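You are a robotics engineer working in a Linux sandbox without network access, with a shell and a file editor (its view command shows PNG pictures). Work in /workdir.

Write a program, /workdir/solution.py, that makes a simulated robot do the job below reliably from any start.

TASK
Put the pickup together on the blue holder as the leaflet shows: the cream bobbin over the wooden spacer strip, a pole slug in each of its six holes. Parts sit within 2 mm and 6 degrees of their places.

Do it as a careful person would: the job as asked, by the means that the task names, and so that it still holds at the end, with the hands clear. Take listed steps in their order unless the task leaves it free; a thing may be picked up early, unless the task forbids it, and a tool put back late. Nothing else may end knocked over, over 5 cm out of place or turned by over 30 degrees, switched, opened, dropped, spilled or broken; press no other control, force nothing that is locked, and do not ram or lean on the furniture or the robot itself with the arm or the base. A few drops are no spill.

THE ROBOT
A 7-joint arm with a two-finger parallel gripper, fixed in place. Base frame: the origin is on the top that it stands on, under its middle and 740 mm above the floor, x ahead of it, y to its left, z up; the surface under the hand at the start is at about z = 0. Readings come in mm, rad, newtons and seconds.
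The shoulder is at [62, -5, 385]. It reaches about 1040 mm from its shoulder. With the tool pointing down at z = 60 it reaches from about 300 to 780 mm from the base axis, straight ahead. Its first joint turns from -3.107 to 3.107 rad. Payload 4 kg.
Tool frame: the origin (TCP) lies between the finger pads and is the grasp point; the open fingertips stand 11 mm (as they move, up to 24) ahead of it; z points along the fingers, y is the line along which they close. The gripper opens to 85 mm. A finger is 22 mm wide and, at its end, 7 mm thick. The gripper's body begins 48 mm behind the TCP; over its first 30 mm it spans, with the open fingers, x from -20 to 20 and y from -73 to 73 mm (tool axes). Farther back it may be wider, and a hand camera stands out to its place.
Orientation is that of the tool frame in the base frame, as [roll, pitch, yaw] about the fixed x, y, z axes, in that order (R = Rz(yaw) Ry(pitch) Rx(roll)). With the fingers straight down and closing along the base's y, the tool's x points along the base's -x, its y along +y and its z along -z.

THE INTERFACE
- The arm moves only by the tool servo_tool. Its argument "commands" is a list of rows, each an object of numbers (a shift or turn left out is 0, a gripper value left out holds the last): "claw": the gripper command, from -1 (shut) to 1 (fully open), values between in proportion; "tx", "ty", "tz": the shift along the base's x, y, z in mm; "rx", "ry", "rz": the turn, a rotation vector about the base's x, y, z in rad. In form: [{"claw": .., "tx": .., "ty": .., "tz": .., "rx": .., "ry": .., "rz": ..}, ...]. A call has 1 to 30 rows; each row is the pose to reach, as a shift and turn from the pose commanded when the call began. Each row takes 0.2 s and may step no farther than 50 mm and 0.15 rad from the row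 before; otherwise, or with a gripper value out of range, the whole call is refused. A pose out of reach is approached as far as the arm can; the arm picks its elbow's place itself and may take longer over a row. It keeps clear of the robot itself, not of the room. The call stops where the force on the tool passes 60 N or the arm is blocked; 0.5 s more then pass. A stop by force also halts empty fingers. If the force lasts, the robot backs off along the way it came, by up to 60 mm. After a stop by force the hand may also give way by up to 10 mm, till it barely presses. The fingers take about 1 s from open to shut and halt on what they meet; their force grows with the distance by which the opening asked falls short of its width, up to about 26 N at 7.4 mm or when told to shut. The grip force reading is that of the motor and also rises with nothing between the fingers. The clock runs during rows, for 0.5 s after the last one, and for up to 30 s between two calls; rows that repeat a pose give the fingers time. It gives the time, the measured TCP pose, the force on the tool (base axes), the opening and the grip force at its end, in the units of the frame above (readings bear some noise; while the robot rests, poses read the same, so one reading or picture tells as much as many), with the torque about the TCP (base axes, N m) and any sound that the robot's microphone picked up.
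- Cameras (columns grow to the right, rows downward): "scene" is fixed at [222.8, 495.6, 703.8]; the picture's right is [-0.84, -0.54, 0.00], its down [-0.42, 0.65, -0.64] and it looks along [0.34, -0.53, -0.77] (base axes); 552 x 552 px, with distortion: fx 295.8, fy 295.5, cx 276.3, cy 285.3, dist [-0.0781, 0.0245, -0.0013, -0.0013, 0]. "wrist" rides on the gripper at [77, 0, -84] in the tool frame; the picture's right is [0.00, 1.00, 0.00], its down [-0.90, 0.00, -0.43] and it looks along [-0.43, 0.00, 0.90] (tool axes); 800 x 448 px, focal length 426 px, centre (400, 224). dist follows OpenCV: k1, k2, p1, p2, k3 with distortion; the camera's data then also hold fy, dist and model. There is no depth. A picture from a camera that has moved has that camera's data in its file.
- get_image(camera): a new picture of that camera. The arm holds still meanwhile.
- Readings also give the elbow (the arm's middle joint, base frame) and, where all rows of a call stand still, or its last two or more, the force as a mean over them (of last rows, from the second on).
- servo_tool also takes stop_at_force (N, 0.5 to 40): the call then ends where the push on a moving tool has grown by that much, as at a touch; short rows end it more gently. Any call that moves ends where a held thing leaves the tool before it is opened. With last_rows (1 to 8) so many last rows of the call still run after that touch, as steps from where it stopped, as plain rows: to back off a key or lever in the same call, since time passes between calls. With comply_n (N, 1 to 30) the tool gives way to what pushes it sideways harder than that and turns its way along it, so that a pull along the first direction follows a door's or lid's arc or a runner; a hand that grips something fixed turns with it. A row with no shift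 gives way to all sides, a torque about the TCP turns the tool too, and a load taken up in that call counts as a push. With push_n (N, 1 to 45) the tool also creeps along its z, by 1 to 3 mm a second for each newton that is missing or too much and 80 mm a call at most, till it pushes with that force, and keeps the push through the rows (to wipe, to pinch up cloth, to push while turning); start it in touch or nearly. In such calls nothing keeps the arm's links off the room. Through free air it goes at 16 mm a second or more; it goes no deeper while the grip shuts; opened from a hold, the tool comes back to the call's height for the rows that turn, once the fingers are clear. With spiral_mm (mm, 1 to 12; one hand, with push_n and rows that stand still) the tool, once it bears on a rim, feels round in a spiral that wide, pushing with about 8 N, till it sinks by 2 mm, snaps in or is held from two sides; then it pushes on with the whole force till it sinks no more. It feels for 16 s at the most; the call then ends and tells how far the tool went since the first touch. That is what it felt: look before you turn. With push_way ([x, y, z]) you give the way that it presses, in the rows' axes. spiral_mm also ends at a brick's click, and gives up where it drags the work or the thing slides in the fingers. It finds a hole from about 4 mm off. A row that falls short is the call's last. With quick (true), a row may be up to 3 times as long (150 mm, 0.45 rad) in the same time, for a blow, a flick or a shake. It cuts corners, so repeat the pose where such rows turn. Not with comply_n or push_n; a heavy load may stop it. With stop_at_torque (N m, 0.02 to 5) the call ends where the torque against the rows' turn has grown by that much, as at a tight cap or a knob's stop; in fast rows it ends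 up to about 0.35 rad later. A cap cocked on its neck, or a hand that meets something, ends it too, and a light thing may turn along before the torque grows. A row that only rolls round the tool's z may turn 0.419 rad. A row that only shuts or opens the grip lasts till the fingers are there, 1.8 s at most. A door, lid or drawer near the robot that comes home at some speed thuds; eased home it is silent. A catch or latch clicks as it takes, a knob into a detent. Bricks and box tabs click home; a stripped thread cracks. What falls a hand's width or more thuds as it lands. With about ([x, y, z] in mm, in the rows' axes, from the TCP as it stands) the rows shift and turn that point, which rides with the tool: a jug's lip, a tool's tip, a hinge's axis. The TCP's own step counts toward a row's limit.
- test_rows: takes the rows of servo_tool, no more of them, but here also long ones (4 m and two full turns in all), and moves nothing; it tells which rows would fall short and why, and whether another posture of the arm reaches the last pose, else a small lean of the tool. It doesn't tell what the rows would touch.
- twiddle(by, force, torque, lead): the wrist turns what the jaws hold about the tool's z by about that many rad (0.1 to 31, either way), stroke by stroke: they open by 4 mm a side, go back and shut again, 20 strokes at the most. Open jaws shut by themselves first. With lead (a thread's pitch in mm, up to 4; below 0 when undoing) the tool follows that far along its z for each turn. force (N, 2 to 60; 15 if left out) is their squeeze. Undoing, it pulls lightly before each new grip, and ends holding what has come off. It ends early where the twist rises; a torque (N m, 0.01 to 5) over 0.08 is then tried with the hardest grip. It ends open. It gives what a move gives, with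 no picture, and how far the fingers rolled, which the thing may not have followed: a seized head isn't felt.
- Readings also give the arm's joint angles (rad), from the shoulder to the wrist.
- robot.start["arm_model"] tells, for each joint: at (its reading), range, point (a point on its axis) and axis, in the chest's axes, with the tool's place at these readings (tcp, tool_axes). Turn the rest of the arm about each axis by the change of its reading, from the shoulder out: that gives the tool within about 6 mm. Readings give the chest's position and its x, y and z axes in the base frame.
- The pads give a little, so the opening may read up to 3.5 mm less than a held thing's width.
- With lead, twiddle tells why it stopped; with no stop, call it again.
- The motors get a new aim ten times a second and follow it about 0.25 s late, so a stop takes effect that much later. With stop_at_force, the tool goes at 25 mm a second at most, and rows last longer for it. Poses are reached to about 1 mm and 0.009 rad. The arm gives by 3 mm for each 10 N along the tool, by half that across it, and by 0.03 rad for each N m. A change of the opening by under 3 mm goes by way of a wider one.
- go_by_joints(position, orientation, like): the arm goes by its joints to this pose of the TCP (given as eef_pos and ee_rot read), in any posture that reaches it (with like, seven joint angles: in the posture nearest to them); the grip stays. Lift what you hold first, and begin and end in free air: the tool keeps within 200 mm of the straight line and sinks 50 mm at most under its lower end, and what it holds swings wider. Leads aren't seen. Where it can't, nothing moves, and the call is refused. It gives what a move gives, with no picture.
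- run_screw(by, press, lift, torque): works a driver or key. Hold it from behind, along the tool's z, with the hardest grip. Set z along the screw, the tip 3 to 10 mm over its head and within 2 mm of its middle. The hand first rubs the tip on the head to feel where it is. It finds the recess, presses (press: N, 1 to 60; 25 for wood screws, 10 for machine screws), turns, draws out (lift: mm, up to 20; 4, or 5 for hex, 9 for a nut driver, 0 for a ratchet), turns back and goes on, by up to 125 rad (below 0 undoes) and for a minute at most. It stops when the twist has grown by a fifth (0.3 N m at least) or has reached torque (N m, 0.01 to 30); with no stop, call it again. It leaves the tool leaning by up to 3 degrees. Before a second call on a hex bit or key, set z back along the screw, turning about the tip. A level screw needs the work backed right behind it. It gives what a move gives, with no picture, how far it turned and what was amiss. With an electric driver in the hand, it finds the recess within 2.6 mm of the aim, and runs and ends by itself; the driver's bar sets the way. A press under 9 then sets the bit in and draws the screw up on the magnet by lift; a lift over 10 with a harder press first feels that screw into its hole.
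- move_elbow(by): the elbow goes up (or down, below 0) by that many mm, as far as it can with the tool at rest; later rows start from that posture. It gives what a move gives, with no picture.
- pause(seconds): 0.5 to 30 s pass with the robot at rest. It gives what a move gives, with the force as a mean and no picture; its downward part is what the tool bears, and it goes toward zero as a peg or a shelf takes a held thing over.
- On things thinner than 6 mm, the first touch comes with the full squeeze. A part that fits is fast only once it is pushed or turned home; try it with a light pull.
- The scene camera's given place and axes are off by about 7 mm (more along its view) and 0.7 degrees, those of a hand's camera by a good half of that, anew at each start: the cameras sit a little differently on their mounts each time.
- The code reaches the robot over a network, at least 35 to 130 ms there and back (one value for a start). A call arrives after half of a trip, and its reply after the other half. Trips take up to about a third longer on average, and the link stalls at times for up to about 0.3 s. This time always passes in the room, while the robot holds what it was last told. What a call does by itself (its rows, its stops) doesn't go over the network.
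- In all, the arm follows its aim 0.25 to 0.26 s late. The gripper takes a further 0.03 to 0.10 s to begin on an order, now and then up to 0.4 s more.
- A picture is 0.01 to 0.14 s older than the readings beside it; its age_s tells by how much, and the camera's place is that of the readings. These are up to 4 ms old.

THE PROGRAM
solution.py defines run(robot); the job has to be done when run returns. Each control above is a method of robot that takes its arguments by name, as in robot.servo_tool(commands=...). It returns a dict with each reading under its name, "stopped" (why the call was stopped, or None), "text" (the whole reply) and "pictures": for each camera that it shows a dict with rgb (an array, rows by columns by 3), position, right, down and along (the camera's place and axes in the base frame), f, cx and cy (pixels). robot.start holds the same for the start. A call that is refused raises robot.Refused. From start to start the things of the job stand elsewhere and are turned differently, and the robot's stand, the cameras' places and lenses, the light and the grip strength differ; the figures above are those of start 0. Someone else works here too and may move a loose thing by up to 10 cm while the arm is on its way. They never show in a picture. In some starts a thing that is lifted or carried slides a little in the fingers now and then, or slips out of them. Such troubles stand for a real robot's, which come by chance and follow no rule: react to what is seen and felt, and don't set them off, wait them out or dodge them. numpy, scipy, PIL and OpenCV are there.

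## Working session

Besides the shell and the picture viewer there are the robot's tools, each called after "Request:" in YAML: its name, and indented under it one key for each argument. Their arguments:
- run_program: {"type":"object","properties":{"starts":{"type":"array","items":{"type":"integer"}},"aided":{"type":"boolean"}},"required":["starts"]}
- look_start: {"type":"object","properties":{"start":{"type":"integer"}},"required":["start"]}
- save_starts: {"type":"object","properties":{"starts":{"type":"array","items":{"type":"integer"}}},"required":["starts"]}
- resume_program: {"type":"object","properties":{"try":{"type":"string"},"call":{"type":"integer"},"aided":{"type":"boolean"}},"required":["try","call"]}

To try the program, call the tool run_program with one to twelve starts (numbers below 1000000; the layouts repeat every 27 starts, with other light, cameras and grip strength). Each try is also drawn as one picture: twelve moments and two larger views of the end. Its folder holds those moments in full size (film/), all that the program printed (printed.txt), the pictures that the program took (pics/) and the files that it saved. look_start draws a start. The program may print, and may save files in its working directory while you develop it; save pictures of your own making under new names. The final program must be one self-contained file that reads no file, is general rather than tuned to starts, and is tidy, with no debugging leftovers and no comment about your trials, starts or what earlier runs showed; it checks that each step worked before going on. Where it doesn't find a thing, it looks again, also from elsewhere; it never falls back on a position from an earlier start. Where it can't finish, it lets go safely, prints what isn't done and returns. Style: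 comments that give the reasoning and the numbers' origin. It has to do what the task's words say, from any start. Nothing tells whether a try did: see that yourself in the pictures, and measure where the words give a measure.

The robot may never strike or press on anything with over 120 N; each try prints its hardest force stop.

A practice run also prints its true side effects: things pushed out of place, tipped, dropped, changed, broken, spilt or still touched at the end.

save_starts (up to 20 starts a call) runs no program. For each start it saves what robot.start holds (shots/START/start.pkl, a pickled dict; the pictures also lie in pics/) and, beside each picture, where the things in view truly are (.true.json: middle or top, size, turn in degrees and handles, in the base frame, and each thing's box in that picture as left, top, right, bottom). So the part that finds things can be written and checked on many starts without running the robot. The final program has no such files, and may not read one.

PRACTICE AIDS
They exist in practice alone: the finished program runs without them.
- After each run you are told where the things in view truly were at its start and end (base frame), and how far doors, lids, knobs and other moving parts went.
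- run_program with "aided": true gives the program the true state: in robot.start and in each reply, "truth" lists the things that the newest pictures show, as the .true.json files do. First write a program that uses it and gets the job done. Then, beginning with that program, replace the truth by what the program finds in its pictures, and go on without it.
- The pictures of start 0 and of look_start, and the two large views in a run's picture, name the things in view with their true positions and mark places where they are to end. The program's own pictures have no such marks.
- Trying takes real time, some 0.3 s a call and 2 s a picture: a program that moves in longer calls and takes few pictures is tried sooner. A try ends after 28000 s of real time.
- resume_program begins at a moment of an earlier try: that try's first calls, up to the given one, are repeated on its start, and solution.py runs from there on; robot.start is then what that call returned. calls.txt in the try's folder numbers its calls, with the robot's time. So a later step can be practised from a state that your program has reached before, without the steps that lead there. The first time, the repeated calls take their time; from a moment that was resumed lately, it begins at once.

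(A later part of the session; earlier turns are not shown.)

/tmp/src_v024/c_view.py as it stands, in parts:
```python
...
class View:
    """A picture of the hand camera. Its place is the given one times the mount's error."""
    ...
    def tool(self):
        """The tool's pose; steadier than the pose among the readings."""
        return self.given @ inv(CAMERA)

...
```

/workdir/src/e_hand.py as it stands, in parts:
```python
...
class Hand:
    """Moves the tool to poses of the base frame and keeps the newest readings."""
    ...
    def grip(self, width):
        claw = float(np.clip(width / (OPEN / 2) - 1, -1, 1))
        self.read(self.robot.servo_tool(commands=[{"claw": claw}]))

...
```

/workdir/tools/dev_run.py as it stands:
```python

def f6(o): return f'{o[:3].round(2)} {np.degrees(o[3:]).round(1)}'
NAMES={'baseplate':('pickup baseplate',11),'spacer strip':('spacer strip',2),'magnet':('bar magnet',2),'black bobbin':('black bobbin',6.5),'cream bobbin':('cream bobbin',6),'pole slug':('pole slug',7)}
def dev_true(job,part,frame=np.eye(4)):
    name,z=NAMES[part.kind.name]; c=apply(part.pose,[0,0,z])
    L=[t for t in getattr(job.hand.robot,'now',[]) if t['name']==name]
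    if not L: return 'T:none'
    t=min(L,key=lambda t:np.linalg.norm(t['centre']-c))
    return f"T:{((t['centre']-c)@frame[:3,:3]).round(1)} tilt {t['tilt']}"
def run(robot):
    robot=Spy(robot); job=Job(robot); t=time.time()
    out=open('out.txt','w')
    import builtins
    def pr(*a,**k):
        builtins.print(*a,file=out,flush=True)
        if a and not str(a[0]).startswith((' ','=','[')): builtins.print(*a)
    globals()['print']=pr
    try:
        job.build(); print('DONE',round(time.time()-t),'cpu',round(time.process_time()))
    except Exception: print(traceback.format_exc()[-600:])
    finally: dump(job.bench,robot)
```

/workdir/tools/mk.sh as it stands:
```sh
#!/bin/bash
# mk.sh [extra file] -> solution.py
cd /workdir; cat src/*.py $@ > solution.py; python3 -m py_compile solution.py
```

```bash
cd /workdir; cat > tools/lg.sh <<'E'
#!/bin/bash
# lg.sh run from-pattern lines
sed -n "/$2/,\$p" /workdir/runs/$1/out.txt | grep -v "^\[" | sed 's/pole slug/slug/; s/\[ */[/g; s/  */ /g; s/ *\]/]/g; s/np.float64//g; s/array//g; s/-0\. /0 /g; s/0\. /0 /g' | cut -c1-150 | head -${3:-60}
E
chmod +x tools/lg.sh; tools/lg.sh 025_start7 "== magnet" 75; echo; tools/lg.sh 025_start10 "== magnet" 55
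```

```text
== magnet call 134 t 174
 refit magnet 0.66>0.63 moved [0.3 -0.4 0.1] lean 14.6 T:[-0.4 0.6 0.3] tilt 12
 plan cost 1.81 goal 0.0 w 12.0 open 21.0 tip [8. 0 1.] lift 4.2 lean 12
 sighted 0.58 [-0.12 -0.02 0.02] tool off [-3.3 0.23 -18.94]
 sighted 0.49 [0.02 -0.1 0.01] tool off [0.72 0.62 0.99]
 shut 0.0 [0.1, 0.9, 4.4]
 STOP 152 servo_tool stopped in row 3: the held thing left the tool; the commanded pose is now the measured one [499. 501. 39.]
 grip 0.0 for 12.0
magnet: the fingers didn't get it
== magnet call 153 t 200
 refit magnet 0.63>0.60 moved [-0.4 0.5 -0.2] lean 13.3 T:[-0.5 0.2 -0.3] tilt 12
 plan cost 1.81 goal 0.0 w 12.0 open 21.0 tip [-4. 0 0.9] lift 4.2 lean 12
 sighted 0.68 [-0.99 -0.06 0.15] tool off [-2.74 0.52 -23.54]
 sighted 0.47 [0.18 -0.42 0.04] tool off [-0.59 -0.15 0.15]
 shut 12.0 [0.2, 0.4, -0.4]
 grip 12.0 for 12.0
 in hand 0.24 [0.04 0.01 -1.28] [-0.1 -1.5 0.1] | 0.42 [0.04 0.01 -1.28] [-0.1 -1.5 0.1] T:[1. 2.2 12.5] tilt 5
 base 0.53 [0.05 -0.11 0.] [0 0 0.]
 STOP 174 servo_tool stopped in row 1: the held thing left the tool; the commanded pose is now the measured one [474. 394. 77.]
magnet: it slipped out of the fingers
== magnet call 176 t 226
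 search 6 [(([484., 393., 26.]), (0.53))]
 base 0.43 [0.16 -0.2 0.03] [0 0 0.1]
 refit magnet 0.53>0.54 moved [-6.3 -1.5 0.3] lean 19.7 T:[-17.1 -2.4 14.2] tilt 5
 drag [16.6 6.9 0.] False
magnet: the fingers have no room at it
== magnet call 195 t 243
 base 0.50 [-0.19 0.2 -0.] [0 0 -0.]
 refit magnet 0.54>0.45 moved [-0.1 -0.4 -1.1] lean 18.1 T:[-17.1 -2.4 15.3] tilt 5
 drag [18. 0 0.] False
magnet: the fingers have no room at it
== magnet call 201 t 253
 base 0.54 [0.05 0.2 0.03] [0 0 -0.]
 refit magnet 0.45>0.62 moved [0 0.3 -1.] lean 8.8 T:[-17.2 -1.5 16.1] tilt 5
 drag [18. 0 0.] False
magnet: the fingers have no room at it
== magnet call 207 t 263
 base 0.44 [-0.09 0.17 -0.04] [0 0 0.]
 refit magnet 0.62>0.55 moved [-0.5 4.6 -5.7] lean 55.5 T:[-17.7 2.6 21.8] tilt 5
 drag [18. 0 0.] False
magnet: the fingers have no room at it
== magnet call 213 t 273
 base 0.60 [-0.04 -0.32 0.01] [0 0 0.]
 refit magnet 0.55>0.53 moved [0.3 2.6 1.9] lean 90.0 T:[-17.3 2.2 19.8] tilt 5
 drag [18. 0 0.] False
magnet: the fingers have no room at it
== magnet call 219 t 283
 base 0.56 [0.03 -0.18 -0.01] [0 0 0.]
 refit magnet 0.53>0.30 moved [-0.3 -0.6 2.7] lean 66.6 T:[-17.6 -0.4 19.6] tilt 5
 search 6 [(([473., 391., 40.]), (0.55))]
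 base 0.48 [0.04 0.3 0.05] [0 0 -0.1]
 refit magnet 0.55>0.51 moved [-0.1 0 -0.3] lean 180.0 T:[-0.5 0.4 -0.4] tilt 5
 miss [-2.87 3.25 4.] [0 0 4.6]
 plan cost 1.57 goal 0.0 w 12.0 open 21.0 tip [0 0 3.] lift 3.7 lean 0
 sighted 0.37 [-0.23 0.37 0.] tool off [0.11 0.76 -10.8]
 sighted 0.32 [0.2 -0.22 0.] tool off [-0.69 0.29 0.64]
 shut 0.0 [-0.5, -0.7, 1.6]
 STOP 253 servo_tool stopped in row 2: the held thing left the tool; the commanded pose is now the measured one [473. 392. 72.]
 grip 0.0 for 12.0
magnet: the fingers didn't get it
== magnet call 254 t 319
 base 0.45 [-0.07 -0.14 -0.01] [0 0 -0.1]
 refit magnet 0.51>0.61 moved [-0.9 3.7 3.3] lean 175.6 T:[-0.2 -0.4 0.9] tilt 3
 miss [-3.49 -0.49 0.76] [-4. 1.9 0.2]
 drag [-3.5 -0.5 0.] True
== magnet call 266 t 338
 base 0.47 [1.04 -1.02 0.04] [0 0 0.1]
 refit magnet 0.61>0.65 moved [-0.1 0.8 -3.2] lean 180.0 T:[-0.3 -0.4 -2.4] tilt 3
 miss [-1.57 0.6 4.] [0 0 0.3]
 drag [-1.6 0.6 -0.] True
== magnet call 278 t 356
 base 0.57 [0.1 0.34 -0.01] [0 0 -0.1]
 refit magnet 0.65>0.72 moved [0 -0.7 4.2] lean 180.0 T:[0 0.8 0.8] tilt 0
 miss [-0.43 0.5 -0.16] [0 0 0.1]
== black bobbin call 285 t 361

== magnet call 132 t 160
 refit magnet 0.83>0.66 moved [0.1 -0.8 -0.7] lean 5.6 T:[0.3 -0.1 0.4] tilt 0
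 plan cost 4.01 goal 0.0 w 55.9 open 64.9 tip [0 6.5 6.6] lift 3.1 lean 25
 sighted 0.35 [-0.59 -0.11 0.28] tool off [-2.86 -0.96 -7.47]
 sighted 0.32 [0.09 -0.05 -0.04] tool off [0.1 0.16 0.06]
 shut 56.0 [0.7, -0.2, 0.3]
 grip 56.0 for 55.9
 in hand 0.58 [-0.2 -0.25 0.66] [5.2 0.1 -0.] | 0.71 [-0.2 -0.25 0.66] [5.2 0.1 -0.] T:[-0.2 -0.3 0.6] tilt 5
 base 0.42 [-0.04 1.08 0.01] [0 0 0.]
 in hand 0.68 [0.02 0.13 -0.02] [0 0 -0.1] | 0.68 [0.02 0.23 -0.08] [0 0 -0.1] T:[0 0.4 1.] tilt 1
 base 0.41 [0 0.07 0.01] [0 0 -0.3]
 put (0, 0) [-0.07 -0.27 5.11] True lift 3.1 [-0.8, -1.2, 0.4]
 in hand 0.67 [0.06 1.47 0.23] [0.1 0 0.] | 0.67 [0.33 0.53 0.78] [0.3 0 0.] T:[1.8 0.1 -1.1] tilt 1
 base 0.38 [-0.01 0.94 0.01] [0 0 0.]
 put (0, 0) [0.08 0.83 4.07] True lift 3.1 [0.4, -0.2, 0.4]
== magnet call 172 t 196
 base 0.52 [0.28 -0.89 0.01] [0 0 0.2]
 refit magnet 0.66>0.60 moved [0.3 -2.7 1.6] lean 6.2 T:[1. -0.6 0.7] tilt 24
 miss [0.04 -2.63 1.64] [-6.2 0.3 -0.1]
 drag [0 -2.6 0.] True
== magnet call 185 t 219
 base 0.60 [-0.14 0.21 -0.] [0 0 0.]
 refit magnet 0.60>0.53 moved [-0.5 -1.2 0.1] lean 0.0 T:[0.4 0.1 0.5] tilt 23
 miss [-0.33 -1.93 1.86] [0 0 -0.2]
 drag [-0.3 -1.9 0.] True
== magnet call 197 t 233
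 base 0.58 [-0.3 -0.07 0.] [0 0 -0.]
 refit magnet 0.53>0.56 moved [-0.5 -0.1 0.3] lean 9.9 T:[0.2 0.9 -0.9] tilt 21
 miss [-0.23 -0.44 2.2] [-9.9 -0.5 -0.3]
 plan cost 5.75 goal 0.0 w 55.9 open 64.9 tip [0.1 -10.6 7.8] lift 4.1 lean 45
 sighted 0.55 [-0.17 -0.21 -0.17] tool off [6.02 0.39 -6.08]
 sighted 0.57 [-0.09 0.06 -0.09] tool off [0.17 0.44 -0.04]
 shut 55.0 [0.0, -0.4, 0.6]
 grip 55.0 for 55.9
 STOP 215 servo_tool stopped in row 4: the held thing left the tool; the commanded pose is now the measured one [521. 393. 77.]
magnet: stopped in row 4: the held thing left the tool; the commanded pose is now the measured one
== magnet call 219 t 257
 base 0.64 [0.15 -0.22 0.] [0 0 -0.]
 refit magnet 0.56>0.22 moved [-1. 2.6 -16.3] lean 0.0 T:[-16. 3.3 7.4] tilt 96
 search 6 [(([573., 168., 11.]), (0.51))]
 refit magnet 0.51>0.35 moved [0.5 5.3 -2.1] lean 90.0 T:[-69.8 229.4 38.] tilt 96
 plan cost 14.15 goal 4.5 w 55.9 open 64.9 tip [0 1. -6.7] lift 0.0 lean 16
 sighted 0.26 [0 0 0.] tool off [-4.11 0.24 -11.98]
 sighted 0.26 [0 0 0.] tool off [0.1 -0.21 -2.28]
magnet: the fingers met something beside it
== magnet call 254 t 294
 refit magnet 0.35>0.29 moved [-0.8 2.2 -1.5] lean 104.2 T:[-71.4 228.7 36.3] tilt 96
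 search 6 [(([512., 371., 13.]), (0.81))]
 base 0.50 [-0.04 -0.35 -0.] [0 0 0.]
 refit magnet 0.81>0.27 moved [2. 0.1 0.2] lean 0.0 T:[-4.9 26.1 30.8] tilt 96
 search 6 [(([547., 371., 12.]), (0.89))]
 base 0.49 [-0.15 0.01 0.01] [0 0 0.1]
 refit magnet 0.89>0.41 moved [0 -0.1 0.2] lean 3.0 T:[-42.2 25.8 31.6] tilt 96
 drag [6.9 -16.6 0.] False
magnet: the fingers have no room at it
```

View /workdir/pics/m.png

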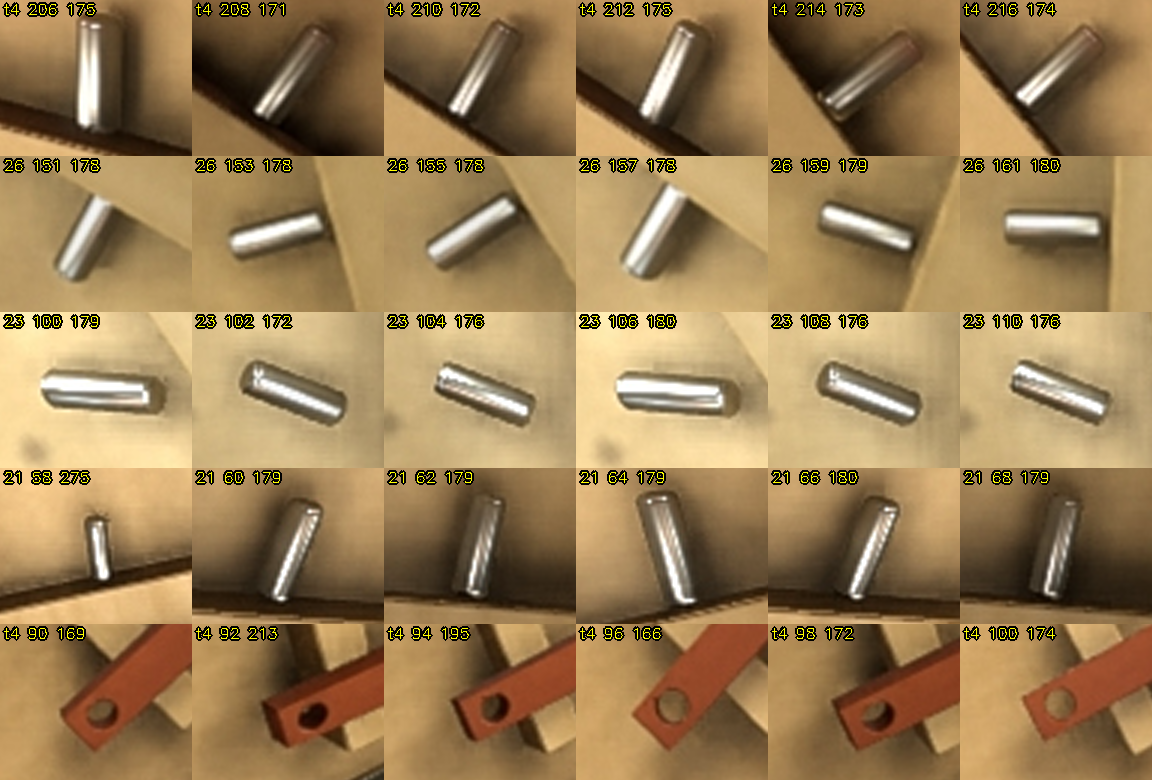

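```bash
cd /workdir; sed -n 146,153p runs/025_start7/calls.txt; cat > tools/t_run.py <<'E'
def run(robot):
    hand=Hand(robot)
    def st(tag):
        g=hand.reply; v=robot.get_image(camera='wrist'); m=[t for t in v['truth'] if t['name']=='bar magnet']
        V=View(v['pictures']['wrist'],hand)
        print(tag,'w',g['width'],'F',g['wrist_force'],'gf',g['gripper_force'],'z',V.tool[:3,3].round(2),[(t['centre'],t['tilt'],t['foot_top_z']) for t in m])
    st('start')
    for w in (15,11,7,3,0):
        hand.grip(w); st(w)
E
tools/mk.sh tools/t_run.py
```

```text
146 192.4 s servo_tool
147 192.5 s get_image
148 193.3 s servo_tool
149 195.7 s servo_tool
150 195.7 s get_image
151 196.9 s servo_tool
152 198.0 s servo_tool
153 199.7 s servo_tool
```

Request:
resume_program:
  try: "025_start7"
  call: 150
  aided: true

```text
start 7: the program ran to its end; ended at 200 s after 11 calls; force stops 0; side effects: pu magnet is still touched; picture: runs/026_start7/film.png
truly, at the start (base frame, mm): pickup baseplate middle [568.0, 406.0, 20.0], turned 88.0 degrees; bar magnet middle [491.0, 502.0, 8.0], turned 121.0 degrees; spacer strip middle [610.0, 331.0, 19.0], turned 180.0 degrees; black bobbin middle [520.0, 230.0, 6.0], turned 135.0 degrees; cream bobbin middle [332.0, 512.0, 6.0], turned -9.0 degrees; pole slug middle [534.0, 342.0, 16.0], turned -88.0 degrees; pole slug middle [481.0, 349.0, 16.0], turned -113.0 degrees; pole slug middle [452.0, 316.0, 16.0], turned 91.0 degrees; tailpiece middle [503.0, 160.0, 7.0], turned 164.0 degrees; string box middle [405.0, 172.0, 9.0], turned -177.0 degrees; knob box middle [405.0, 250.0, 11.0], turned 176.0 degrees; thumbwheel middle [510.0, 60.0, 25.0], turned 180.0 degrees; saddle bridge middle [583.0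, 190.0, 7.0], turned -177.0 degrees; pick tin middle [405.0, 96.0, 9.0], turned 178.0 degrees; dome knob middle [583.0, 90.0, 9.0], turned -180.0 degrees; thumbwheel middle [510.0, 20.0, 25.0], turned 180.0 degrees
truly, at the end (base frame, mm): pickup baseplate middle [470.0, 395.0, 36.0], turned -180.0 degrees; bar magnet middle [490.0, 501.0, 8.0], turned 120.0 degrees; spacer strip middle [470.0, 385.0, 37.0], turned 0.0 degrees; black bobbin middle [520.0, 230.0, 6.0], turned 135.0 degrees; cream bobbin middle [332.0, 512.0, 6.0], turned -9.0 degrees; pickup holder middle [470.0, 395.0, 20.0], turned -180.0 degrees; pickup parts board middle [470.0, 395.0, 9.0], turned -180.0 degrees; knob box middle [405.0, 250.0, 11.0], turned 176.0 degrees; saddle bridge middle [583.0, 190.0, 7.0], turned -177.0 degrees; tailpiece middle [503.0, 160.0, 7.0], turned 164.0 degrees; string box middle [405.0, 172.0, 9.0], turned -177.0 degrees; green mailer left front ear middle [217.0, 256.0, 2.0], turned to -0.0 degrees (shut 90.0, open 0.0); green mailer left inner wall middle [296.0, 175.0, 2.0], turned to -0.0 degrees (shut 90.0, open 0.0); green mailer left wall top middle [263.0, 175.0, 2.0], turned to -0.0 degrees (shut 90.0, open 0.0); pick tin middle [405.0, 96.0, 9.0], turned 178.0 degrees; dome knob middle [583.0, 90.0, 9.0], turned -180.0 degrees
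truly, parts that move: green mailer left front ear turns from 90 (shut) to 0 (open) degrees: -0 at the start, -0 to -0 on the way, -0 at the end; green mailer left inner wall turns from 90 (shut) to 0 (open) degrees: -0 at the start, -0 to -0 on the way, -0 at the end; green mailer left wall top turns from 90 (shut) to 0 (open) degrees: -0 at the start, -0 to -0 on the way, -0 at the end; green mailer left outer wall turns from 90 (shut) to 0 (open) degrees: -0 at the start, -0 to -0 on the way, -0 at the end; green mailer left back ear turns from 90 (shut) to 0 (open) degrees: 0 at the start, 0 to 0 on the way, 0 at the end; green mailer front wall turns from 90 (shut) to 0 (open) degrees: 0 at the start, 0 to 0 on the way, 0 at the end; green mailer back wall turns from 90 (shut) to 0 (open) degrees: -0 at the start, -0 to -0 on the way, -0 at the end; green mailer right front ear turns from 90 (shut) to 0 (open) degrees: -0 at the start, -0 to -0 on the way, -0 at the end
start w 20.9 F [-0.1, -0.6, 0.0] gf 0.1 z [497.31 499.26  31.78] [([491.0, 502.0, 8.0], 12, [0.0, 15.0])]
15 w 14.9 F [-0.4, -0.2, -0.5] gf 0.1 z [497.32 499.36  31.78] [([491.0, 502.0, 8.0], 12, [0.0, 15.0])]
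11 w 11.5 F [0.0, 0.5, 2.4] gf 0.9 z [497.34 499.88  32.67] [([491.0, 502.0, 8.0], 9, [2.0, 15.0])]
7 w 7.1 F [0.8, 1.4, 3.1] gf 0.8 z [497.91 500.17  34.77] [([490.0, 501.0, 10.0], 13, [3.0, 17.0])]
3 w 0.1 F [0.6, 2.0, 3.3] gf 6.5 z [498.15 500.3   34.41] [([491.0, 501.0, 8.0], 12, [0.0, 15.0])]
0 w 0.1 F [0.0, 1.8, 4.1] gf 6.7 z [497.77 500.04  34.55] [([490.0, 501.0, 8.0], 12, [0.0, 15.0])]
```

```bash
cd /workdir; ls runs/026_start7/pics/*wrist.png; python3 - <<'E'
import cv2,glob,numpy as np
F=sorted(glob.glob('/workdir/runs/026_start7/pics/*wrist.png'))[-6:]
ims=[cv2.resize(cv2.imread(f)[170:400,320:480],None,fx=1.6,fy=1.6,interpolation=cv2.INTER_CUBIC) for f in F]
cv2.imwrite('/workdir/pics/m.png',np.hstack(ims))
E
```

```text
runs/026_start7/pics/176_wrist.png
runs/026_start7/pics/177_wrist.png
runs/026_start7/pics/179_wrist.png
runs/026_start7/pics/182_wrist.png
runs/026_start7/pics/184_wrist.png
runs/026_start7/pics/186_wrist.png
runs/026_start7/pics/188_wrist.png
```

View /workdir/pics/m.png

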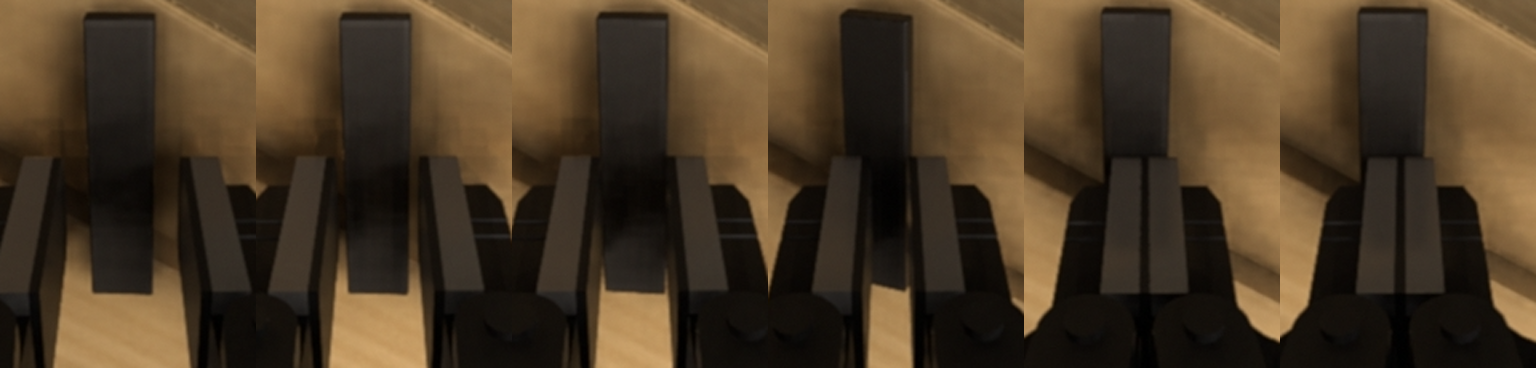

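```bash
cd /workdir; tools/lg.sh 025_start7 "== pole slug" 400 | grep -v "^ base\|sighted\|in hand\|shut" | awk '/isn.t under/{f=1} f||n<0{print; k++} k>45{exit}' ; tools/lg.sh 025_start7 "== pole slug" 400 | grep -B22 -m1 "isn't under"; echo; tail -22 runs/025_start11/out.txt | head -12 | cut -c1-150; grep -c elbow runs/025*/out.txt; grep -h "LOW" runs/025*/out.txt | head
```

```text
slug: it isn't under the fingers
== slug call 418 t 511
 refit slug 0.44>0.43 moved [0.4 0.3 -1.7] lean 0.0 T:[-0.4 -0.3 0.3] tilt 0
 plan cost 1.29 goal 0.0 w 4.8 open 13.8 tip [-6. 0 4.6] lift 8.1 lean 0
 grip 4.7 for 4.8
 put (0, 0) [-0.59 -0.23 6.45] False lift 8.1 [-0.8, 0.0, -0.6]
== slug call 449 t 541
 refit slug 0.43>0.54 moved [0.5 -0.5 -0.8] lean 0.0 T:[-1.1 0.6 0.4] tilt 0
 miss [0.5 -0.38 -0.82] [0 0 -0.]
== slug call 456 t 547
 refit slug 0.48>0.43 moved [0.2 0.5 -1.2] lean 0.0 T:[-0.1 -0.2 0.9] tilt 0
 plan cost 1.28 goal 0.0 w 4.8 open 13.8 tip [-6. 0 4.6] lift 8.1 lean 0
 grip 4.7 for 4.8
 put (0, 0) [0.42 0.07 7.23] True lift 8.1 [0.4, -1.1, -0.4]
== slug call 485 t 574
 refit slug 0.43>0.63 moved [0 0.2 -1.3] lean 0.0 T:[-0.3 0.1 0.8] tilt 0
 miss [0.11 0.23 -1.26] [0 0 0.]
== slug call 492 t 580
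 refit slug 0.46>0.50 moved [0 0.2 -0.5] lean 0.0 T:[-0.2 0.3 0.9] tilt 0
 plan cost 1.28 goal 0.0 w 4.8 open 13.8 tip [-6. 0 4.6] lift 8.1 lean 0
 grip 4.8 for 4.8
 put (0, 0) [0.02 0.4 7.19] True lift 8.1 [-0.2, -0.4, 1.4]
== slug call 521 t 606
 refit slug 0.50>0.58 moved [0.8 -1. -0.8] lean 0.0 T:[-0.1 0.4 0.4] tilt 0
 miss [-0.04 -0.56 -0.76] [0 0 0.]
== slug call 528 t 612
 refit slug 0.46>0.47 moved [-0.5 -0.4 -0.9] lean 0.0 T:[0.6 0.7 0.9] tilt 0
 plan cost 1.28 goal 0.0 w 4.8 open 13.8 tip [-6. 0 4.6] lift 8.1 lean 0
 grip 4.6 for 4.8
 put (0, 0) [-0.06 0.01 7.39] True lift 8.1 [0.5, -0.1, -0.7]
== slug call 557 t 639
 refit slug 0.47>0.58 moved [1. -0.4 -1.] lean 0.0 T:[0.5 0.2 0.6] tilt 0
 miss [-0.34 0.04 -0.97] [0 0 0.]
== slug call 564 t 645
 refit slug 0.38>0.00 moved [-0.8 0 -0.] lean 90.0 T:[-277. -112.9 42.6] tilt 0
 search 1 [(([758., 400., 2.]), (0.27))]
 refit slug 0.27>0.00 moved [0.1 0 0.] lean 90.0 T:none
 search 1 [(([756., 391., 2.]), (0.26))]
 refit slug 0.26>0.00 moved [0 0 -0.] lean 90.0 T:none
 search 1 []
 search 18 [(([481., 349., 15.]), (0.41))]
 refit slug 0.41>0.27 moved [0.6 1.2 -0.1] lean 0.0 T:[-0.6 -0.7 0.9] tilt 0
 search 18 [(([756., 321., 4.]), (0.33))]
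 refit slug 0.33>0.32 moved [1.5 -0.5 1.2] lean 90.0 T:none
 search 18 [(([580., 159., 3.]), (0.31))]
 refit slug 0.31>0.27 moved [0.3 0.4 0.5] lean 90.0 T:none
 sighted 0.35 [-0.66 -0.37 0.] tool off [0.08 -0.06 -16.55]
 sighted 0.59 [0.24 0.27 0.] tool off [-0.45 -0.24 0.23]
 shut 5.0 [0.2, -0.1, 0.2]
 grip 5.0 for 4.8
 in hand 0.47 [0.01 0 -0.] [0 0 0.] | 0.00 [0.01 0 -0.] [0 0 0.] T:[0.1 0 -0.8] tilt 0
 base 0.63 [0.04 0.08 0.] [0 0 0.1]
 in hand 0.41 [0.01 0.02 -0.] [0 0 0.] | 0.00 [0.01 0.02 -0.] [0 0 0.] T:[-0.3 -0.2 -0.6] tilt 0
 base 0.58 [0.06 -0.15 0.] [0 0 -0.]
 put (0, 0) [-0.45 0.06 7.32] True lift 8.1 [0.0, -0.4, 0.2]
== slug call 388 t 471
 base 0.42 [-0.08 -0.56 -0.] [0 0 -0.4]
 refit slug 0.53>0.57 moved [1.1 -0.3 -1.8] lean 0.0 T:[-0.8 0.9 1.3] tilt 0
 miss [-0.53 0.57 -1.77] [0 0 -0.]
 drag [-0.5 0.6 -0.] True
== slug call 400 t 488
 base 0.64 [0.32 -0.38 -0.01] [0 0 0.3]
 refit slug 0.57>0.55 moved [-0.2 -0.1 0.6] lean 0.0 T:[-0.2 0.5 0.7] tilt 0
 miss [-0.24 0.67 -1.17] [0 0 0.]
== slug call 407 t 493
 refit slug 0.48>0.44 moved [-0.3 -0.4 2.8] lean 0.0 T:[0 0 -1.4] tilt 0
 plan cost 1.28 goal 0.0 w 4.8 open 13.8 tip [-6. 0 4.6] lift 8.1 lean 0
 sighted 0.19 [0 0 0.] tool off [-0.13 -0.19 -15.75]
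slug: it isn't under the fingers

  refit pole slug 0.44>0.59 moved [-2.4  0.6 -1. ] lean 90.0 T:[-0.6  0.  -0.4] tilt 90
  plan cost 7.27 goal 3 w 4.8 open 13.8 tip [-7.4  0.  10.2] lift 0.0 lean 58
  sighted 0.60 [0.   0.07 0.  ] tool off [10.33  0.1  -5.47]
  sighted 0.58 [-0.05  0.02 -0.08] tool off [-0.51 -0.25 -0.45]
  shut 4.9 [0.0, 0.5, -0.2]
  grip 4.9 for 4.8
e 796, in travel
    if not poses or hand.follow(poses):
                    ~~~~~~~~~~~^^^^^^^
  File "solution.py", line 536, in follow
    self.read(self.robot.servo_tool(commands=self.rows(ahead)))
              ~~~~~~~~~~~~~~~~~~~~~^^^^^^^^^^^^^^^^^^^^^^^^^^^
runs/025_start0/out.txt:0
runs/025_start10/out.txt:0
runs/025_start11/out.txt:0
runs/025_start21/out.txt:11
runs/025_start23/out.txt:0
runs/025_start26/out.txt:0
runs/025_start4/out.txt:2
runs/025_start6/out.txt:0
runs/025_start7/out.txt:0
```

```bash
cd /workdir; ls; wc -l src/*.py; cat tools/mk.sh; cat tools/ed.py; cat tools/lg.sh
```

```text
__pycache__
pics
runs
shots
solution.py
src
start0
tools
    83 src/a_geom.py
   143 src/b_shape.py
   132 src/c_view.py
    53 src/d_fit.py
   184 src/e_hand.py
   113 src/f_parts.py
   146 src/g_bench.py
   145 src/h_holder.py
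   152 src/i_terrain.py
   291 src/j_search.py
   295 src/k_plan.py
   370 src/l_job.py
  2107 total
#!/bin/bash
# mk.sh [extra file] -> solution.py
cd /workdir; cat src/*.py $@ > solution.py; python3 -m py_compile solution.py
import glob
def sub(old,new,count=1):
    hits=[f for f in glob.glob('/workdir/src/*.py')+['/workdir/tools/spy.py','/workdir/tools/dev_run.py'] if old in open(f).read()]
    assert len(hits)==1,(len(hits),old)
    s=open(hits[0]).read(); assert s.count(old)==count,(s.count(old),old)
    open(hits[0],'w').write(s.replace(old,new))
def between(a,b,new):
    hits=[f for f in glob.glob('/workdir/src/*.py') if a in open(f).read()]
    assert len(hits)==1,(len(hits),a)
    s=open(hits[0]).read(); assert s.count(a)==1,a
    i=s.index(a); j=s.index(b,i) if b else len(s)
    open(hits[0],'w').write(s[:i]+new+s[j:])
#!/bin/bash
# lg.sh run from-pattern lines
sed -n "/$2/,\$p" /workdir/runs/$1/out.txt | grep -v "^\[" | sed 's/pole slug/slug/; s/\[ */[/g; s/  */ /g; s/ *\]/]/g; s/np.float64//g; s/array//g; s/-0\. /0 /g; s/0\. /0 /g' | cut -c1-150 | head -${3:-60}
```

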